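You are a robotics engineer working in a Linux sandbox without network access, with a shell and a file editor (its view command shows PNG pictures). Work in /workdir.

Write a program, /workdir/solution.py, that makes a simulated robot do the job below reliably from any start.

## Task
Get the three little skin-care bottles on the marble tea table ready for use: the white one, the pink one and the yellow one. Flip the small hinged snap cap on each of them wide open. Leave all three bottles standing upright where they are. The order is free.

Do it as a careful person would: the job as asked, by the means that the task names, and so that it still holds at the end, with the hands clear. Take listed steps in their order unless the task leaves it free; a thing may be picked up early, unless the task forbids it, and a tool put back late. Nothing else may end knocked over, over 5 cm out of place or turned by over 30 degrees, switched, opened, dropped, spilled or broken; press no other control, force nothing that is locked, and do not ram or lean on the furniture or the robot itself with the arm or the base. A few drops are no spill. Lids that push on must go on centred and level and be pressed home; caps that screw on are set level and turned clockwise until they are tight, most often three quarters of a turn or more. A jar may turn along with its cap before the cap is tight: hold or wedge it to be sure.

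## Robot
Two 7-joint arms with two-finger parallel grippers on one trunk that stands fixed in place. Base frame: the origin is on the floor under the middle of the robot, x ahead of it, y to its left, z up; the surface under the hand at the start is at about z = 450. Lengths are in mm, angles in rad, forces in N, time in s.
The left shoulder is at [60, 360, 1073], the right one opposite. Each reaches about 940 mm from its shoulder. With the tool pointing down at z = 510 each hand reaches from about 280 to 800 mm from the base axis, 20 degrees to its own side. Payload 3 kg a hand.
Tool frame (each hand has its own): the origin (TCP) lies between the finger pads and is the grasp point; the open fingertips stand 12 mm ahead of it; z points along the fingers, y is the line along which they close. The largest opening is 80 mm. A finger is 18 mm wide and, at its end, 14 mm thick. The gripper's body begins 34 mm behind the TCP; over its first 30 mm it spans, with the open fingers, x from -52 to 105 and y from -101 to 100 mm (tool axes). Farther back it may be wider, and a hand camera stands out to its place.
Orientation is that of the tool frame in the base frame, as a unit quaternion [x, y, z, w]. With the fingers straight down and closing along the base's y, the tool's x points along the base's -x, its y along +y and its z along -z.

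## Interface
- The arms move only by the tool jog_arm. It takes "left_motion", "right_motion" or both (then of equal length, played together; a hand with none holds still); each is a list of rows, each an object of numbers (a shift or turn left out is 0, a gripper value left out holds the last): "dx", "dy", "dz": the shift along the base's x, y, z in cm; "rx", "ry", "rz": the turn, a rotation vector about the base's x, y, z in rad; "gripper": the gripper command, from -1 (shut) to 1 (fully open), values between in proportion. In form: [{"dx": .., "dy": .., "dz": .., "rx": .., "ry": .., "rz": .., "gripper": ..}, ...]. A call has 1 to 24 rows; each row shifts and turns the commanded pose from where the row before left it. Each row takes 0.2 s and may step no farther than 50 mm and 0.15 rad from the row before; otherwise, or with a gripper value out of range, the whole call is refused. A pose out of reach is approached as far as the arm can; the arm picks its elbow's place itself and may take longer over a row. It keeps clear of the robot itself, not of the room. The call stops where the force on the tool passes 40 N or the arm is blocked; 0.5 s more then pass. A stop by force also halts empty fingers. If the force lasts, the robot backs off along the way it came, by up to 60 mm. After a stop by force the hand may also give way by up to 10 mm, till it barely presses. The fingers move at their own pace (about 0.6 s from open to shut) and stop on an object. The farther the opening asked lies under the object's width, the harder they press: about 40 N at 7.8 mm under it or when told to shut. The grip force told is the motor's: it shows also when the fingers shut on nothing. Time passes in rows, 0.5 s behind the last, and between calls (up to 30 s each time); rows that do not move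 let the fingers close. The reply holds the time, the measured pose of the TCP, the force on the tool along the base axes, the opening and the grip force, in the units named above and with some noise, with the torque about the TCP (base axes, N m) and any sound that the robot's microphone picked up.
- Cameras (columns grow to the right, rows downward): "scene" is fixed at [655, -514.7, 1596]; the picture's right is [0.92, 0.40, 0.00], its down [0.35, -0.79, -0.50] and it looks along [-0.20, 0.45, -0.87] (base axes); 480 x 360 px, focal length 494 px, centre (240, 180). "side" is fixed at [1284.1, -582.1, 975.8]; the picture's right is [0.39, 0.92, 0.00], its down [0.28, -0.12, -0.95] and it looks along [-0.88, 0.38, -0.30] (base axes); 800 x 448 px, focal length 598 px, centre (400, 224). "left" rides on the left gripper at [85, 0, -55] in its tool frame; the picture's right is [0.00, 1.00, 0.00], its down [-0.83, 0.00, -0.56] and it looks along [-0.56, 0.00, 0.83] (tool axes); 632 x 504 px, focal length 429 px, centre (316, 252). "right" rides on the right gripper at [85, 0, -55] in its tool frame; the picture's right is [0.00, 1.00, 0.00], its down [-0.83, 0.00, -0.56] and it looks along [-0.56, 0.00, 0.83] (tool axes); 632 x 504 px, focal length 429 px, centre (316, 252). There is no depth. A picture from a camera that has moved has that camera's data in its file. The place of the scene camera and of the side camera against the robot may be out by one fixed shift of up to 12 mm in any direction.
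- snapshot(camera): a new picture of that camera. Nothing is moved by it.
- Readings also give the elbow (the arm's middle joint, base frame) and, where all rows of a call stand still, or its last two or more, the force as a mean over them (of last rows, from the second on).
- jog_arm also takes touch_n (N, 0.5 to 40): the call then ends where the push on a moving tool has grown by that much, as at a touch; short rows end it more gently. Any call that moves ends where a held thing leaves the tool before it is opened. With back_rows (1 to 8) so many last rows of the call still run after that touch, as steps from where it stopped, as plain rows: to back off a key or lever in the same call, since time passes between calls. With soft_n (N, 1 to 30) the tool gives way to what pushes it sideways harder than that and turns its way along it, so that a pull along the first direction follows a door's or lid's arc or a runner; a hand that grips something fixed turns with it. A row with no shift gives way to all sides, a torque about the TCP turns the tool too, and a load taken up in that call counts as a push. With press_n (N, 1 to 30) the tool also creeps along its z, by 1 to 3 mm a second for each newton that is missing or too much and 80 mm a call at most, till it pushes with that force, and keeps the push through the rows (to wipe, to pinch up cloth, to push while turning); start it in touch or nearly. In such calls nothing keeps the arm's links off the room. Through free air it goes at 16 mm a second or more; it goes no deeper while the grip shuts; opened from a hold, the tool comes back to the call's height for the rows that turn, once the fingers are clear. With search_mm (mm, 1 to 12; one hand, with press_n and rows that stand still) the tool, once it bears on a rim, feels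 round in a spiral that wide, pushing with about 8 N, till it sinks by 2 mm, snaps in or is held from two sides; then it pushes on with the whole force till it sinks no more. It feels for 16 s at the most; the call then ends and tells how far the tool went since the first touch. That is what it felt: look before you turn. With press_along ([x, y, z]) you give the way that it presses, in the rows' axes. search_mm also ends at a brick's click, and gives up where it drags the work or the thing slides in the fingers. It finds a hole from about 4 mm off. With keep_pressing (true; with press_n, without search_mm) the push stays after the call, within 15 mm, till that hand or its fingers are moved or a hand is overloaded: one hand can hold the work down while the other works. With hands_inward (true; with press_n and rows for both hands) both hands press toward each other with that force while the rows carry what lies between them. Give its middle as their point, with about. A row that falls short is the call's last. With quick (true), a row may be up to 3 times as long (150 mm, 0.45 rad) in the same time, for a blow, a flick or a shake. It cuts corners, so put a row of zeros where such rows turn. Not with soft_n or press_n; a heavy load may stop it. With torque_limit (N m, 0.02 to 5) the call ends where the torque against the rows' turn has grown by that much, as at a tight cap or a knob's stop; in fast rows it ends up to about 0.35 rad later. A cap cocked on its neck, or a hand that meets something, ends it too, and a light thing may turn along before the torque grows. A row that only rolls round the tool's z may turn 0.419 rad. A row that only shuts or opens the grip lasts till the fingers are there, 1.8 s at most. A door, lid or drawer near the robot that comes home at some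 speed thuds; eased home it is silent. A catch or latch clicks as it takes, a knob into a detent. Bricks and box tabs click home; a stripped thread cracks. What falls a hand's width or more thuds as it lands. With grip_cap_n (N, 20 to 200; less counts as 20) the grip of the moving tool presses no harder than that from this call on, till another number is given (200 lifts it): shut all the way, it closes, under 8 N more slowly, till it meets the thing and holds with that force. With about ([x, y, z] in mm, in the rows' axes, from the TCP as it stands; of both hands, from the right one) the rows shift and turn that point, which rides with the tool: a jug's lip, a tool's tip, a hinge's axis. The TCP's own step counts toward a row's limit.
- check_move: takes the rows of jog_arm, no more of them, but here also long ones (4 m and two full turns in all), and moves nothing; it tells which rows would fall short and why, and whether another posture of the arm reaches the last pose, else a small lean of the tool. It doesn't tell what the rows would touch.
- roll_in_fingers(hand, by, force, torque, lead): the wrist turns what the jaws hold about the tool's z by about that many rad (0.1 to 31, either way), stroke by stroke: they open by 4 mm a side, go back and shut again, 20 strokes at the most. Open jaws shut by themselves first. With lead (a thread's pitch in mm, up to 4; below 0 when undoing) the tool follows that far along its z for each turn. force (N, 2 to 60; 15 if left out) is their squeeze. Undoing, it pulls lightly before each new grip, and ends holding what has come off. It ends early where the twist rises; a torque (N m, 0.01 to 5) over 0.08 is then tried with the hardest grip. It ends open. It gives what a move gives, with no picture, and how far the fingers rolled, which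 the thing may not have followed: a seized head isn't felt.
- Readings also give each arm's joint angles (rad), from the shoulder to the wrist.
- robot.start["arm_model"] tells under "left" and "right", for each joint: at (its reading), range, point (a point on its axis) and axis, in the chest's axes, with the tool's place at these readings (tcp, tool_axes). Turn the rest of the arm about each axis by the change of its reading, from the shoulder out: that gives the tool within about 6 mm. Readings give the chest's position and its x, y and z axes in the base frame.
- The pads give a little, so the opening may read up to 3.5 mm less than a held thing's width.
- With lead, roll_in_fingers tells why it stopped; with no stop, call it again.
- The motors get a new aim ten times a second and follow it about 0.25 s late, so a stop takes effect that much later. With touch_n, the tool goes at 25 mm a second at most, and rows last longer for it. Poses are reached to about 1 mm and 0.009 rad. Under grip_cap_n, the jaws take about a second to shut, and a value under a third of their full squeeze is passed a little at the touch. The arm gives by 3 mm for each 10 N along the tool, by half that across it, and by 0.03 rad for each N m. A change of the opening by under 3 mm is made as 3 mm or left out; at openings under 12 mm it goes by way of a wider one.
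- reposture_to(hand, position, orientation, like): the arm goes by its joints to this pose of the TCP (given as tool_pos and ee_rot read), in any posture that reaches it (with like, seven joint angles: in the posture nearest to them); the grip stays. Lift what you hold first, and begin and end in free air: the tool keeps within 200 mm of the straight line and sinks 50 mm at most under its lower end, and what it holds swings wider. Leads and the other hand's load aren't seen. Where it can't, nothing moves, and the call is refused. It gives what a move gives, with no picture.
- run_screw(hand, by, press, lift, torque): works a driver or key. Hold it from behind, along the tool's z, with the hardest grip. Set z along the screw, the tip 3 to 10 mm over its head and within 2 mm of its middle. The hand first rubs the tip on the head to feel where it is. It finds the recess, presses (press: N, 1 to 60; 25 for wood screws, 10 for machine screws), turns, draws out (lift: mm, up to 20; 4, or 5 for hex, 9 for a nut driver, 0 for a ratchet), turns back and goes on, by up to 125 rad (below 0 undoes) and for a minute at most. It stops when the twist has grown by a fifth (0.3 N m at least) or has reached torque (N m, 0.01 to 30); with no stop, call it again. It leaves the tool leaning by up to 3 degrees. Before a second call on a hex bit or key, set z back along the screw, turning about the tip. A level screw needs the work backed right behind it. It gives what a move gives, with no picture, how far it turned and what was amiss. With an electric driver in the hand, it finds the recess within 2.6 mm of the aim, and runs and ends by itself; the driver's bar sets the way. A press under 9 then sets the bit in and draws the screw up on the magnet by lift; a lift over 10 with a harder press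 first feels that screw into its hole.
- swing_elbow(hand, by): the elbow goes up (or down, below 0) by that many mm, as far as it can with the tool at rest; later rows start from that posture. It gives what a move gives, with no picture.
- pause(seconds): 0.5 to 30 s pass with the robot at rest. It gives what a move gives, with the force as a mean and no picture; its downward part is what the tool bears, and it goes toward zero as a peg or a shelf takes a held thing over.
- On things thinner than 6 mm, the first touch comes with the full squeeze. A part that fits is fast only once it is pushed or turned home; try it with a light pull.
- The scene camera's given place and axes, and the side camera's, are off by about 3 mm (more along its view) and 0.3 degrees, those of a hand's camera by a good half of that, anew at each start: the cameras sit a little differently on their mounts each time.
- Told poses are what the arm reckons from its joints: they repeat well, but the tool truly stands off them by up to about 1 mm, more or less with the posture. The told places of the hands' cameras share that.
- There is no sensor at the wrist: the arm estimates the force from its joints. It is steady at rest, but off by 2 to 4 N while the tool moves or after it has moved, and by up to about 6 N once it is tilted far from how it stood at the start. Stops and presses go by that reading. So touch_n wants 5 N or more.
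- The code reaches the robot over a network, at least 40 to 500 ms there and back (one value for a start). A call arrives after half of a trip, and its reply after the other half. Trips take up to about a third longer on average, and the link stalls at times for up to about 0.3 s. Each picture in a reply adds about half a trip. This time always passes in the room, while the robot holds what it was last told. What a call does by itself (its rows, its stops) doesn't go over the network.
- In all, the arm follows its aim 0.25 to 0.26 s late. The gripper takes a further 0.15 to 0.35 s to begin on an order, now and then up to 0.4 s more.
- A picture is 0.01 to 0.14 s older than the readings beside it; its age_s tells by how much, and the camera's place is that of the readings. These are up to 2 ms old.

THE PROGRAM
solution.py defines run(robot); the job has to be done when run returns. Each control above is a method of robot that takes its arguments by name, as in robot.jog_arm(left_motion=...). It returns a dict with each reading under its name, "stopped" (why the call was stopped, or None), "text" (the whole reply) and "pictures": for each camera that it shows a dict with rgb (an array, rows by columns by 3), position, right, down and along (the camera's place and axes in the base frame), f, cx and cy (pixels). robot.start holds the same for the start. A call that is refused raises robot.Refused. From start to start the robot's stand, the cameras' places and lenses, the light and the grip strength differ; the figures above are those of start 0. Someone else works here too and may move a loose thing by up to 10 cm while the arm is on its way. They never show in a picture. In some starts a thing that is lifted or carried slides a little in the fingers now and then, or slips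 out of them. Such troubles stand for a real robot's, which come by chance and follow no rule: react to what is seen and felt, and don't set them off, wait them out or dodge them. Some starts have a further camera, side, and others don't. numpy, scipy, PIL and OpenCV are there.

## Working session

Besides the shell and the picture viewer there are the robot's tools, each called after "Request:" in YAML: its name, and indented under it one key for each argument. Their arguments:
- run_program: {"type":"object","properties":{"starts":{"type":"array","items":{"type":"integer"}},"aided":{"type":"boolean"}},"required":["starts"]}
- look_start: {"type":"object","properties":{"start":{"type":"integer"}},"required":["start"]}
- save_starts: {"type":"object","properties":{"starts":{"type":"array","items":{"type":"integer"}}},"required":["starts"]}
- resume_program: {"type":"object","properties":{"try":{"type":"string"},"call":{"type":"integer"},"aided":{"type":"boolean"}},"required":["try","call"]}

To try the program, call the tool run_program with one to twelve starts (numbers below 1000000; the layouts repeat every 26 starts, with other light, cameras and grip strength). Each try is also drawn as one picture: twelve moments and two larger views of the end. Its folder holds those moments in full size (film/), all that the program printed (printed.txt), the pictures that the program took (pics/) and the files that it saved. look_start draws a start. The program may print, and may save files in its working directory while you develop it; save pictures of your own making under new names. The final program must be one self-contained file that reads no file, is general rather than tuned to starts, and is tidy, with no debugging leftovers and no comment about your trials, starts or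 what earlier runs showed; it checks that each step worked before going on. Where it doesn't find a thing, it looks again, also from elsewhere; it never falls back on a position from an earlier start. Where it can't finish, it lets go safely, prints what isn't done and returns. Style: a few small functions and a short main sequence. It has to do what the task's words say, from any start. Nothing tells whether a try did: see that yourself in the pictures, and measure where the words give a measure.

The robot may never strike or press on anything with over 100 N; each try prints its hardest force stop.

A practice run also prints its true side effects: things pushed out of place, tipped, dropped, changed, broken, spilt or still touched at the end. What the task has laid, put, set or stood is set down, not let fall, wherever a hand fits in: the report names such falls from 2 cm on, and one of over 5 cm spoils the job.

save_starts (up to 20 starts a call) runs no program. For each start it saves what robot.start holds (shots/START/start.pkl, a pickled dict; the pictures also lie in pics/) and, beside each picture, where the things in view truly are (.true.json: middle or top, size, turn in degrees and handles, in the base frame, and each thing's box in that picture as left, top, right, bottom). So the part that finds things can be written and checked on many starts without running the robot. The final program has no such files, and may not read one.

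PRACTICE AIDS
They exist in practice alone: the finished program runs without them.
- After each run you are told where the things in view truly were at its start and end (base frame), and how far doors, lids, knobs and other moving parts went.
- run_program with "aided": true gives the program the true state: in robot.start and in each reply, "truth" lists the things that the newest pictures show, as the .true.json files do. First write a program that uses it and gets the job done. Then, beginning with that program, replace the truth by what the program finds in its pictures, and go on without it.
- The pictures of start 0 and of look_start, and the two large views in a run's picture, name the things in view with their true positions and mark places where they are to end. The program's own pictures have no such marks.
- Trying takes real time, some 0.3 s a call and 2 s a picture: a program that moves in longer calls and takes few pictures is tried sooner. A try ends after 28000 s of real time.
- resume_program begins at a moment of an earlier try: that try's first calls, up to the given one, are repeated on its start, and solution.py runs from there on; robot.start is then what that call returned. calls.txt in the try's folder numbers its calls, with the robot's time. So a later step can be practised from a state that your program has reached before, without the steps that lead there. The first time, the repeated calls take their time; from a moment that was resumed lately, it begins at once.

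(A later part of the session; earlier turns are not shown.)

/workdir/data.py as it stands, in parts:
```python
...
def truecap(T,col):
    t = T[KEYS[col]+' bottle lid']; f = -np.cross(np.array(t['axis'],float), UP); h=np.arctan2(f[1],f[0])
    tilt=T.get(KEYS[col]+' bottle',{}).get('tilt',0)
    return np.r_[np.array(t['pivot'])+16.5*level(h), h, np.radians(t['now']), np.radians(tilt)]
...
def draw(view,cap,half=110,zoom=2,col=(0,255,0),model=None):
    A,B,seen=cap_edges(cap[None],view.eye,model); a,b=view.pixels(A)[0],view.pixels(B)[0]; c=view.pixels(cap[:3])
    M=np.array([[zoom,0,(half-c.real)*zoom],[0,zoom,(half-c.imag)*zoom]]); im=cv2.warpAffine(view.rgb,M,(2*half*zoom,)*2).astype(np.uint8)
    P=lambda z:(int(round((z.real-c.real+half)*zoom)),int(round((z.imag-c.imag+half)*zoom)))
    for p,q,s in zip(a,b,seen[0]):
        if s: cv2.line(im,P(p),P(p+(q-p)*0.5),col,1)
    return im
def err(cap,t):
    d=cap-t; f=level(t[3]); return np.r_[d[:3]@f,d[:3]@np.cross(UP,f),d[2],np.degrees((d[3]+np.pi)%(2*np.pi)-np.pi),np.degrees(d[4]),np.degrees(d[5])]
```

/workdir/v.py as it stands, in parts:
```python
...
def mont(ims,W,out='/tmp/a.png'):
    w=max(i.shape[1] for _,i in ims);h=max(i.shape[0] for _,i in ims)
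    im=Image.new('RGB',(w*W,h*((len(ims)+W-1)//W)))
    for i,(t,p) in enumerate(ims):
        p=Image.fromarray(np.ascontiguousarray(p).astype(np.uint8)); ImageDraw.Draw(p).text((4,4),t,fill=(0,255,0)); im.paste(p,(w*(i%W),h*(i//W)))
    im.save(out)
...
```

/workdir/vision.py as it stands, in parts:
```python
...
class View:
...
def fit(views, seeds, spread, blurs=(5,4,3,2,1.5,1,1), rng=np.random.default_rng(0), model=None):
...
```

View /tmp/a.png

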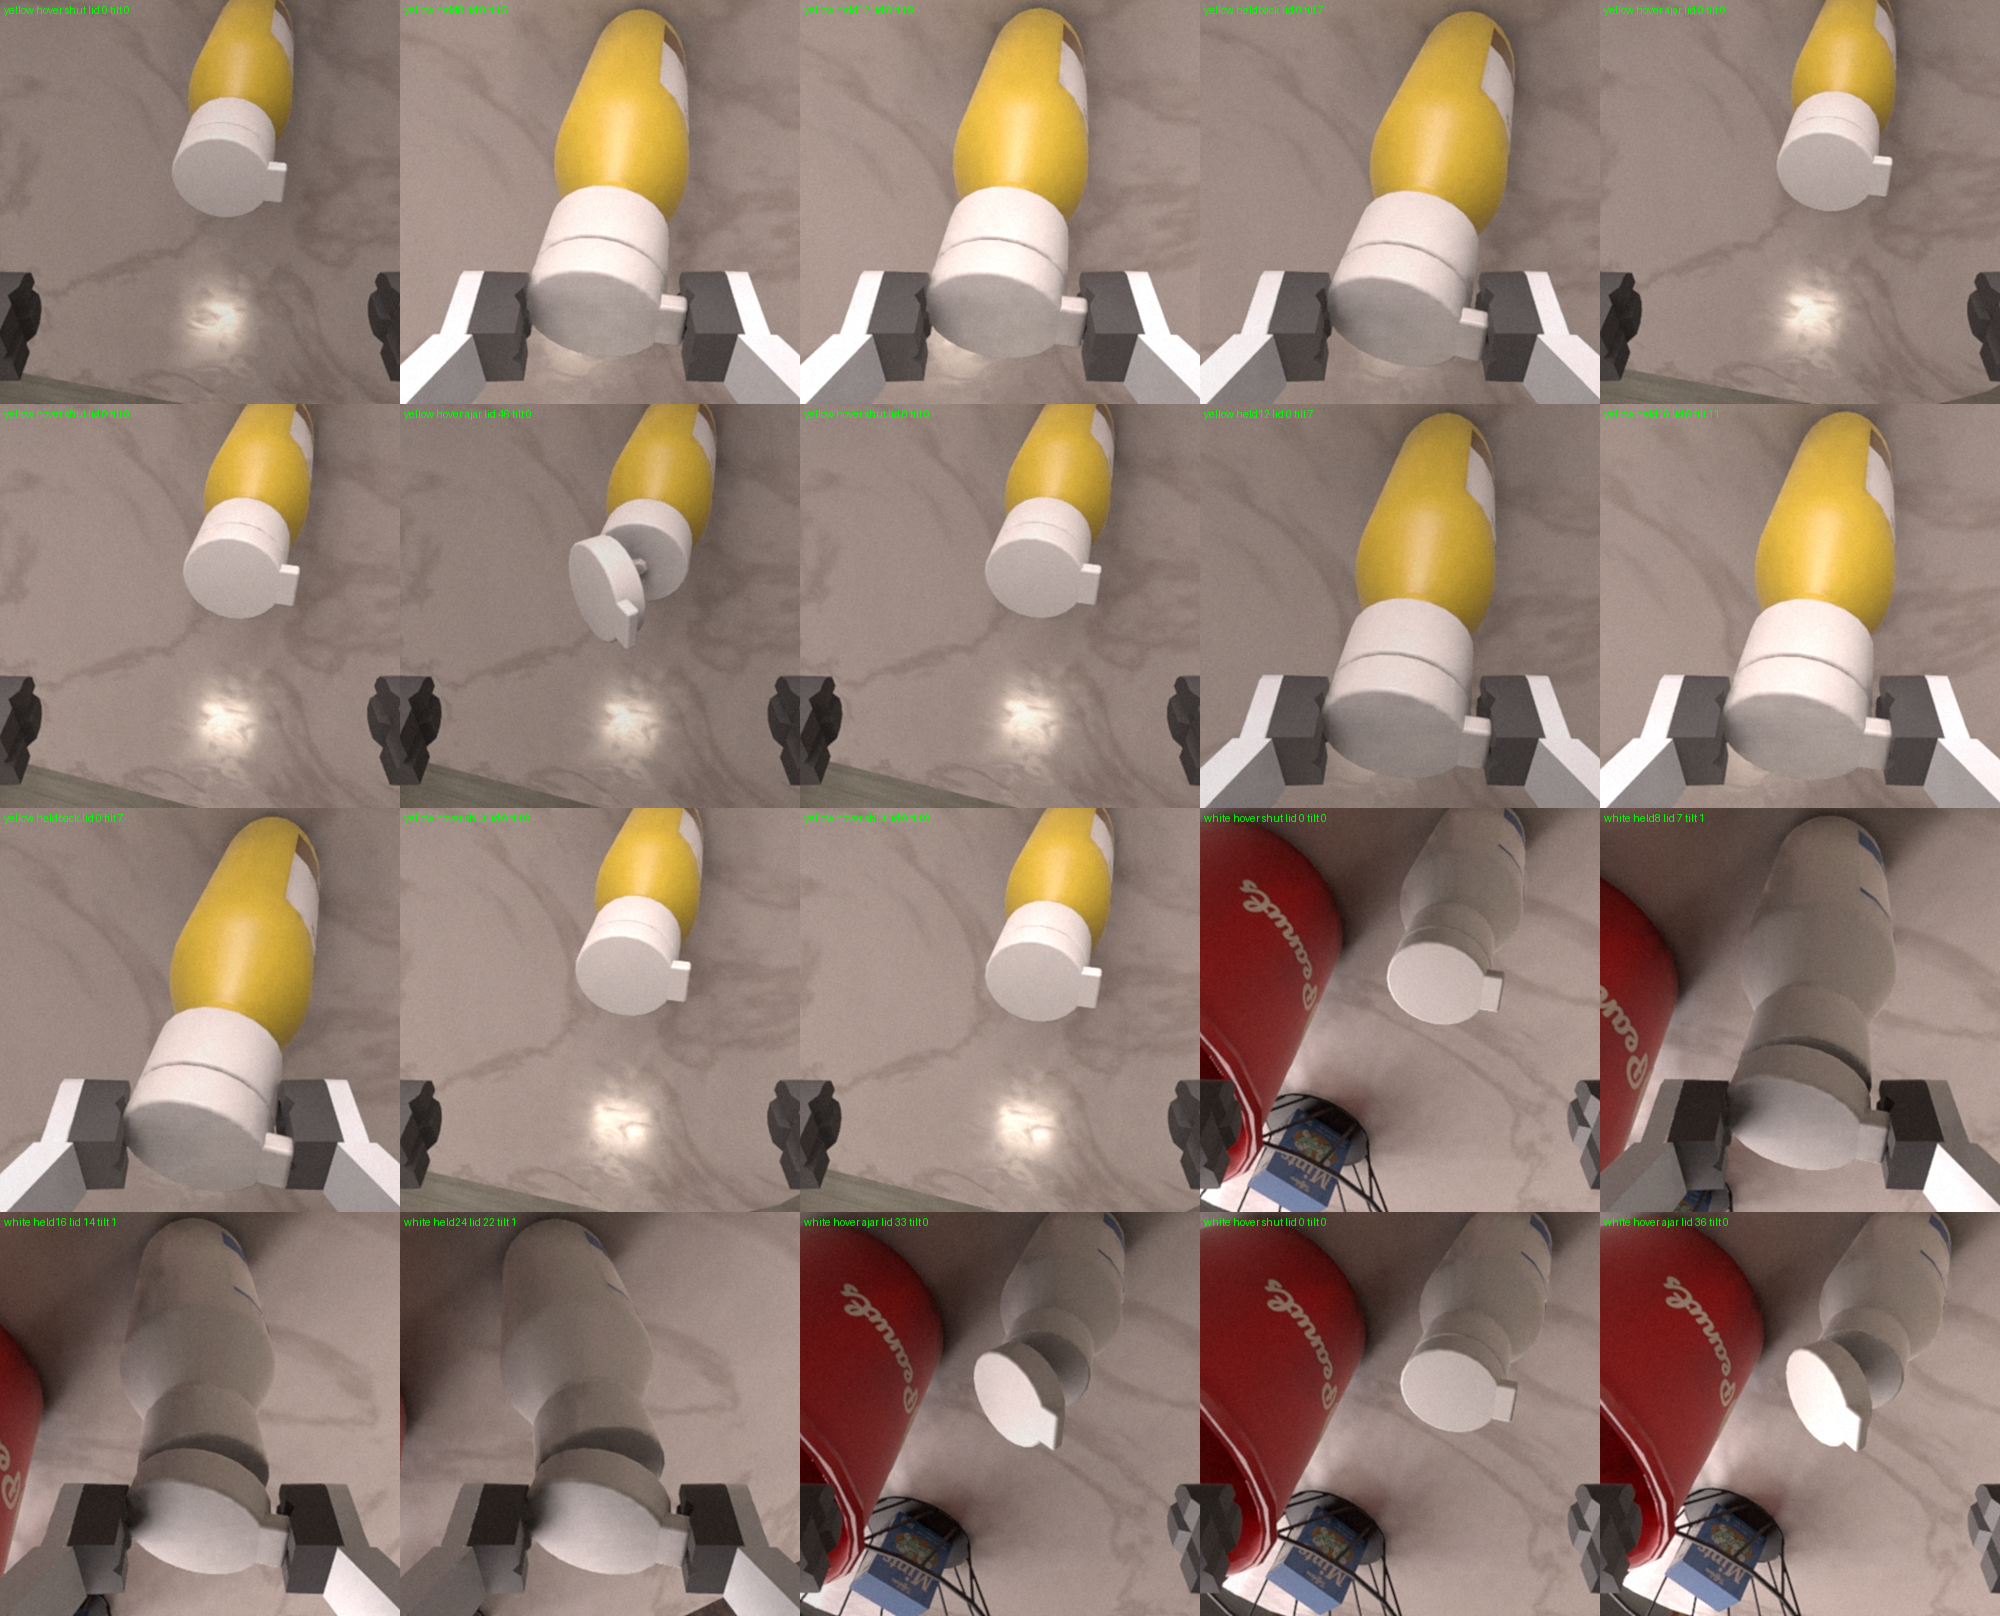

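```bash
cd /workdir && cat > t5.py <<'E'
from data import *; from v import mont; import time,sys
from multiprocessing import Pool
np.set_printoptions(precision=1,suppress=True,linewidth=150); cv2.setNumThreads(1)
def one(f):
    rng=np.random.default_rng(1); R=[]
    for tag,arm,pic,T,*_ in pickle.load(open(f,'rb')):
        if 'held' not in tag: continue
        col=tag.split()[0]; t=truecap(T,col); v=View(pic); n=1500
        seeds=t+np.r_[rng.normal(size=3)*1.5,0,0,0]+rng.normal(size=(n,6))*[2,2,2,.04,0,0]; seeds[:,4]=rng.uniform(-.2,.6,n); seeds[:,5]=rng.uniform(-.2,.5,n)
        c,s=fit([v],seeds,np.array([1.5,1.5,1.5,.05,.06,.06]),blurs=(8,6,4,3,2,1.5,1,1))
        R.append((f.split('/')[1],tag,np.degrees(t[4:]),np.degrees(c[4:]),err(c,t),s,draw(v,c,zoom=1,half=130)))
    return R
R=sum(Pool(2).map(one,sorted(glob.glob('runs/%s/log.pkl'%sys.argv[1]))),[])
E=np.array([r[4] for r in R]); print(len(R)); print(np.percentile(E,[0,5,50,95,100],axis=0)); print(np.percentile([r[5] for r in R],[0,5,50]).round(2))
for r in R:
    if r[2][1]>2.5 or abs(r[4][5])>4 or abs(r[4][4])>5: print(r[:5],round(r[5],2))
R.sort(key=lambda r:-abs(r[4][5])); mont([(r[0][4:]+' '+r[1]+str(r[2])+str(r[3]),r[6]) for r in R[:12]],6)
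E
time python t5.py '01[346]_*'
```

```text
137
[[-3.8 -4.9 -5.3 -6.9 -4.2 -5.2]
 [-2.6 -3.2 -4.1 -2.6 -1.  -4. ]
 [-0.4 -0.9 -1.9 -0.4  0.7 -1.2]
 [ 1.4  2.4  0.5  2.   2.5  0.8]
 [ 3.1  3.6  1.2  3.6  3.8  3.8]]
[0.7 0.8 1. ]
('013_start5', 'yellow held2', array([5., 3.]), array([6.3, 0.1]), array([-1.5, -1.1, -1.6,  0.2,  1.3, -2.9])) 1.02
('013_start7', 'yellow held2', array([4.8, 3. ]), array([ 6.3, -0.3]), array([-0.7, -0.9, -2.1,  1. ,  1.5, -3.3])) 1.03
('013_start8', 'white held2', array([0., 1.]), array([ 0. , -3.2]), array([-3.3, -0.6,  0.6, -6.9,  0. , -4.2])) 0.86
('013_start8', 'white held1', array([5.1, 2. ]), array([ 5.9, -3.2]), array([-2.4, -0.4,  0.5, -1.6,  0.8, -5.2])) 0.81
('014_start1', 'yellow held2', array([0.1, 3. ]), array([0.9, 0.6]), array([-0.8, -2.2, -0.7, -1.7,  0.8, -2.4])) 1.03
('014_start1', 'yellow held2', array([0.1, 3. ]), array([1.3, 0.5]), array([-1. , -2.8, -1.7, -2.4,  1.2, -2.5])) 1.09
('014_start1', 'yellow held4', array([-0.,  3.]), array([0.6, 1.1]), array([-0.6, -3.3, -1.5, -2.6,  0.6, -1.9])) 1.09
('014_start1', 'white held3', array([5.3, 1. ]), array([ 7.6, -3.3]), array([ 0.8, -4.9, -1.4, -0.4,  2.3, -4.3])) 0.93
('014_start5', 'yellow held2', array([-0.,  3.]), array([0.2, 1.2]), array([-1.4, -0.9, -2.2, -2. ,  0.2, -1.8])) 1.07
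('014_start5', 'yellow held3', array([0.7, 3. ]), array([ 2.9, -0.7]), array([-1. , -3.1, -3.5, -2.1,  2.2, -3.7])) 1.12
('014_start5', 'yellow held3', array([0.1, 3. ]), array([0.8, 1.3]), array([-1.4, -2.7, -2.7, -0.6,  0.7, -1.7])) 1.21
('014_start7', 'yellow held3', array([0.2, 4. ]), array([0.7, 1.9]), array([-1.3,  0.1, -2.7, -1.1,  0.5, -2.1])) 1.04
('014_start7', 'yellow held3', array([0.3, 3. ]), array([1.8, 0.3]), array([-0.7, -1.6, -4. , -2. ,  1.5, -2.7])) 1.08
('014_start7', 'yellow held3', array([0.3, 4. ]), array([1.3, 1.7]), array([-0.1, -1.1, -3.5, -1.8,  1. , -2.3])) 1.07
('014_start7', 'yellow held4', array([0.1, 4. ]), array([0.4, 3.7]), array([-0.7, -2.1, -2.4,  1. ,  0.3, -0.3])) 1.15
('014_start7', 'white held2', array([4.7, 1. ]), array([ 6.5, -3. ]), array([ 0.6, -2.5, -2.7,  0.3,  1.8, -4. ])) 0.88
('014_start9', 'yellow held4', array([6.9, 3. ]), array([7.3, 2.9]), array([-0.1, -2.2, -3.9,  1. ,  0.4, -0.1])) 1.06
('016_start11', 'yellow held8', array([0.1, 5. ]), array([2., 2.]), array([ 0. ,  1. , -0.6, -2.1,  1.9, -3. ])) 1.05
('016_start11', 'yellow held12', array([0.1, 9. ]), array([2.6, 6.3]), array([ 0.6,  0.2, -0.9, -1.2,  2.5, -2.7])) 1.08
('016_start11', 'yellow heldback', array([-0.,  7.]), array([2.3, 5.1]), array([ 0.2,  0.1, -1.5, -0.1,  2.3, -1.9])) 1.06
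('016_start11', 'yellow held12', array([0.1, 7. ]), array([0. , 7.2]), array([ 0.7,  1.3, -1.1, -1.8, -0.1,  0.2])) 1.08
('016_start11', 'yellow held16', array([ 0.1, 11. ]), array([1.1, 9.8]), array([ 0.2,  1.3, -0.7, -0.6,  1. , -1.2])) 1.07
('016_start11', 'yellow heldback', array([-0.,  7.]), array([0.6, 6.2]), array([ 0.1,  1.7, -0.7,  0.3,  0.6, -0.8])) 1.03
('016_start13', 'pink held16', array([12.4,  1. ]), array([16.2, -3.2]), array([-3. ,  2. , -0.9,  1.1,  3.8, -4.2])) 1.0
('016_start14', 'yellow held8', array([0.3, 3. ]), array([0.6, 3.2]), array([-1.6,  1.5, -4.1,  0.9,  0.3,  0.2])) 1.08
('016_start14', 'yellow held16', array([10.4,  2. ]), array([13.5, -2.3]), array([-1.3, -0.9, -4.9, -1.3,  3.1, -4.3])) 1.04
('016_start15', 'yellow held16', array([12.8,  2. ]), array([16.5, -2.9]), array([ 0.1, -2.6, -0.3, -0.8,  3.7, -4.9])) 1.09
('016_start9', 'yellow held8', array([0.5, 3. ]), array([0.7, 1.4]), array([-0.6, -2.1, -2.8, -1.7,  0.2, -1.6])) 1.1
real	0m41.577s
user	1m17.896s
sys	0m2.527s
```

```bash
cd /workdir && grep -h "white\|pink\|yellow" runs/01[23]_*/printed.txt | cut -c1-170; grep -h -i "short" runs/004_start1/*.txt runs/002_start1/*.txt | head -5 | cut -c1-400; cat runs/002_start1/printed.txt | head -20 | cut -c1-400; ls runs/013_start5/pics | wc -l; tail -3 runs/013_start5/calls.txt | cut -c1-200; python - <<'E'
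import pickle,glob,numpy as np
N=sum((pickle.load(open(f,'rb')) for f in glob.glob('/workdir/runs/016_*/notes.pkl')),[])
print(np.percentile([n['w'] for n in N],[0,5,50,95,100]))
for n in N[:400]:
    if n['lid']<20: print({k:(round(v,1) if isinstance(v,float) else v) for k,v in n.items()})
E
```

```text
yellow r l14 r0 err[0.  0.6 0.2] w35.2 G27 N15 dz-0.1 [10/2 -0.5] [18/2 -0.6] [26/2 -1.1] open31/0 L 31/0 67/0 =68 P 68/0 89/0 137/0 150/0 END 150/0
pink r l14 r0 err[-0.5  0.1  1.5] w35.2 G27 N15 dz-0.3 [0/2 -1.2] [5/1 -1.4] [14/1 -1.0] open24/0 L 24/0 62/0 =62 P 62/0 88/0 133/0 146/0 END 146/0
white r l14 r15 err[-1.3 -0.3 -0.1] w35.2 G27 N16 dz0.2 [8/0 -0.6] [15/0 -0.8] [23/0 -1.2] open23/0 L 24/0 68/0 =68 P 68/0 92/0 141/0 150/0 END 150/0
yellow r l14 r0 err[ 1.7 -0.6  1.4] w35.0 G32 N18 dz0.3 [0/2 -13.0] open0/0 END 0/0
pink l l14 r0 err[0.1 0.6 1.5] w35.0 G32 N18 dz-0.3 [5/1 -0.4] [12/1 -0.9] [20/2 -0.8] open33/0 L 33/0 65/0 =65 P 65/0 89/0 133/0 147/0 END 147/0
white r l14 r15 err[ 0.9  2.5 -0. ] w35.0 G32 N18 dz0.1 [1/0 -4.5] [9/0 -4.7] [16/0 -4.9] open16/0 L 17/0 64/0 =64 P 64/0 85/0 136/0 150/0 END 150/0
yellow r l18 r0 G32 | N28 POP9 t3 s0 TROUBLE fell short [ 2.4  3.1 13.7] [ 0. -0.  0.] [ 0.831  1.105  0.108  1.573 -0.204  0.482 -0.499]
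white r l18 r15 G32 | N28 POP12 t2 s4 TROUBLE fell short [ 3.5  2.6 13.9] [ 0. -0.  0.] [ 0.648  1.164 -0.318  1.552  0.15   0.346  1.016]
yellow r l18 r0 G43 | N28 POP9 t3 s0 TROUBLE fell short [ 2.6  4.1 13.5] [ 0.01 -0.   -0.  ] [ 0.756  1.028  0.119  1.754 -0.284  0.379 -0.482]
white r l18 r0 G42 | N28 POP6 t2 s0 TROUBLE fell short [ 4.3  2.  14.8] [ 0.   -0.01  0.  ] [ 0.415  1.14  -0.175  1.471  0.295  0.562  0.712]
yellow r l18 r0 G41 | N28 POP9 t3 s1 TROUBLE fell short [ 2.5  3.  14.3] [ 0.   -0.01  0.  ] [ 0.859  1.21   0.145  1.346 -0.234  0.609 -0.454]
white r l18 r25 G41 | N28 pad12 t1 s6 | N23 pad12 t1 s6 | N19 pad9 t1 s5 | N15 POP9 t1 s2 TROUBLE fell short [ 3.6  4.2 15.3] [ 0.01 -0.01  0.  ] [ 0.852  1.281 -0.475  1
yellow r l18 r0 G36 | N28 POP12 t3 s2 TROUBLE stopped in row 4 (right hand): the force on the tool passed its limit at 40 N (the readings are from after the stop); the co
white r l18 r15 G37 | N28 pad9 t2 s6 | N23 POP6 t2 s0 TROUBLE stopped in row 9 (right hand): the force on the tool passed its limit at 40 N (the readings are from after t
32
64 94.9 s jog_arm
65 96.1 s jog_arm
66 98.1 s jog_arm
[34.2   34.3   34.8   35.175 35.5  ]
{'col': 'white', 'arm': 'right', 'lean': 16.9, 'roll': 8, 'N': 12.5, 'sb': np.float64(2.6), 'speed': 1, 'G': 29.3, 'w': 34.5, 'seq': [(0, 0, np.float64(-2.0), 12), (0, 0, np.float64(-2.9), 13), (5, 0, np.float64(-2.6), 13), (8, 0, np.float64(-3.0), 13), (12, 0, np.float64(-2.9), 14), (16, 0, np.float64(-3.0), 13)], 'back': (16, 0), 'lid': 16, 'shift': np.float64(1.4)}
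{'col': 'pink', 'arm': 'left', 'lean': 19.9, 'roll': 0, 'N': 15.9, 'sb': np.float64(7.3), 'speed': 2, 'G': 28.9, 'w': 35.2, 'seq': [(0, 1, np.float64(-1.5), 10), (0, 0, np.float64(-4.0), 14), (1, 1, np.float64(-4.9), 11), (6, 1, np.float64(-4.9), 19), (9, 1, np.float64(-4.7), 17), (13, 1, np.float64(-4.7), 17)], 'back': (13, 1), 'lid': 19, 'shift': np.float64(2.0)}
{'col': 'yellow', 'arm': 'right', 'lean': 10.5, 'roll': 0, 'N': 14.1, 'sb': np.float64(6.9), 'speed': 2, 'G': 37.9, 'w': 35.4, 'seq': [(0, 1, np.float64(-1.0), 13), (1, 2, np.float64(-2.5), 11), (6, 2, np.float64(-2.4), 16), (10, 2, np.float64(-2.1), 15), (14, 2, np.float64(-2.2), 16), (18, 2, np.float64(-2.2), 13)], 'back': (18, 2), 'lid': 19, 'shift': np.float64(1.0)}
{'col': 'yellow', 'arm': 'right', 'lean': 11.2, 'roll': 0, 'N': 12.3, 'sb': np.float64(5.8), 'speed': 1, 'G': 37.8, 'w': 35.0, 'seq': [(0, 1, np.float64(-1.3), 11), (0, 2, np.float64(-3.1), 9), (5, 1, np.float64(-3.5), 15), (8, 2, np.float64(-3.5), 13), (12, 2, np.float64(-3.4), 14), (16, 2, np.float64(-3.4), 15)], 'back': (16, 2), 'lid': 18, 'shift': np.float64(1.0)}
{'col': 'pink', 'arm': 'left', 'lean': 19.5, 'roll': 0, 'N': 15.3, 'sb': np.float64(6.2), 'speed': 1, 'G': 38.2, 'w': 35.0, 'seq': [(0, 0, np.float64(-1.5), 14), (1, 1, np.float64(-2.8), 15), (5, 1, np.float64(-3.1), 18), (9, 1, np.float64(-3.1), 17), (13, 1, np.float64(-3.0), 16), (16, 2, np.float64(-2.8), 17)], 'back': (16, 2), 'lid': 19, 'shift': np.float64(1.7)}
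{'col': 'yellow', 'arm': 'right', 'lean': 10.3, 'roll': 0, 'N': 8.6, 'sb': np.float64(2.9), 'speed': 2, 'G': 38.8, 'w': 34.8, 'seq': [(0, 2, np.float64(-0.9), 8), (0, 5, np.float64(-1.9), 8), (0, 9, np.float64(-3.2), 8)], 'back': (0, 7), 'lid': 0, 'shift': np.float64(17.1)}
{'col': 'yellow', 'arm': 'right', 'lean': 13.4, 'roll': 0, 'N': 11.3, 'sb': np.float64(6.5), 'speed': 2, 'G': 38.9, 'w': 35.1, 'seq': [(0, 2, np.float64(-0.2), 10), (0, 3, np.float64(-1.9), 9), (0, 7, np.float64(-3.5), 10), (0, 11, np.float64(-5.3), 10)], 'back': (0, 7), 'lid': 0, 'shift': np.float64(17.1)}
{'col': 'yellow', 'arm': 'right', 'lean': 18.1, 'roll': 0, 'N': 8.4, 'sb': np.float64(7.8), 'speed': 2, 'G': 19.5, 'w': 35.5, 'seq': [(0, 0, np.float64(-1.4), 7), (0, 1, np.float64(-2.5), 6), (0, 2, np.float64(-3.8), 8), (0, 3, np.float64(-4.3), 9), (6, 2, np.float64(-3.9), 12), (10, 2, np.float64(-3.7), 9)], 'back': (10, 2), 'lid': 12, 'shift': np.float64(1.0)}
{'col': 'yellow', 'arm': 'right', 'lean': 14.4, 'roll': 0, 'N': 16.2, 'sb': np.float64(4.6), 'speed': 1, 'G': 20.2, 'w': 35.1, 'seq': [(0, 2, np.float64(-1.7), 15), (0, 2, np.float64(-1.7), 16), (0, 3, np.float64(-1.9), 18), (5, 2, np.float64(-1.6), 22), (9, 2, np.float64(-1.8), 16), (12, 3, np.float64(-1.5), 16)], 'back': (12, 3), 'lid': 18, 'shift': np.float64(1.0)}
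{'col': 'yellow', 'arm': 'right', 'lean': 14.5, 'roll': 0, 'N': 12.7, 'sb': np.float64(8.6), 'speed': 1, 'G': 20.2, 'w': 35.1, 'seq': [(0, 1, np.float64(-1.9), 10), (0, 1, np.float64(-3.3), 12), (0, 2, np.float64(-3.4), 14), (6, 1, np.float64(-3.2), 14), (9, 2, np.float64(-3.2), 15), (13, 2, np.float64(-3.0), 14)], 'back': (13, 2), 'lid': 16, 'shift': np.float64(0.0)}
{'col': 'yellow', 'arm': 'right', 'lean': 12.4, 'roll': 0, 'N': 13.3, 'sb': np.float64(6.4), 'speed': 1, 'G': 19.8, 'w': 35.3, 'seq': [(0, 2, np.float64(-0.3), 13), (0, 2, np.float64(-0.6), 14), (0, 3, np.float64(-0.7), 14), (6, 2, np.float64(-0.6), 15), (10, 2, np.float64(-0.6), 15), (14, 2, np.float64(-0.2), 15)], 'back': (14, 2), 'lid': 18, 'shift': np.float64(1.0)}
{'col': 'white', 'arm': 'right', 'lean': 16.3, 'roll': 0, 'N': 17.7, 'sb': np.float64(6.1), 'speed': 1, 'G': 20.1, 'w': 34.9, 'seq': [(0, 1, np.float64(-2.3), 14), (0, 1, np.float64(-4.8), 14), (3, 1, np.float64(-5.6), 17), (7, 1, np.float64(-5.4), 18), (10, 1, np.float64(-5.3), 18), (15, 1, np.float64(-5.4), 16)], 'back': (15, 1), 'lid': 16, 'shift': np.float64(1.4)}
{'col': 'pink', 'arm': 'left', 'lean': 14.2, 'roll': 0, 'N': 14.5, 'sb': np.float64(8.6), 'speed': 2, 'G': 20.2, 'w': 35.1, 'seq': [(0, 0, np.float64(-2.0), 10), (0, 1, np.float64(-3.6), 12), (0, 2, np.float64(-3.7), 13), (6, 1, np.float64(-3.4), 22), (10, 1, np.float64(-3.6), 12), (14, 2, np.float64(-3.4), 17)], 'back': (14, 2), 'lid': 17, 'shift': np.float64(1.0)}
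{'col': 'pink', 'arm': 'left', 'lean': 16.1, 'roll': 0, 'N': 9.7, 'sb': np.float64(3.6), 'speed': 2, 'G': 19.9, 'w': 34.9, 'seq': [(0, 0, np.float64(-1.9), 5), (0, 1, np.float64(-2.9), 12), (0, 2, np.float64(-3.1), 9), (3, 2, np.float64(-3.0), 12), (8, 1, np.float64(-2.8), 12), (11, 2, np.float64(-2.6), 12)], 'back': (11, 2), 'lid': 19, 'shift': np.float64(1.0)}
{'col': 'pink', 'arm': 'left', 'lean': 11.0, 'roll': 0, 'N': 14.0, 'sb': np.float64(8.9), 'speed': 2, 'G': 20.1, 'w': 35.5, 'seq': [(0, 1, np.float64(-1.9), 10), (0, 1, np.float64(-3.9), 12), (5, 1, np.float64(-3.8), 18), (8, 1, np.float64(-3.7), 17), (13, 1, np.float64(-3.8), 15), (16, 1, np.float64(-3.6), 15)], 'back': (16, 1), 'lid': 19, 'shift': np.float64(0.0)}grep: runs/002_start1/*.txt: No such file or directory
cat: runs/002_start1/printed.txt: No such file or directory
```

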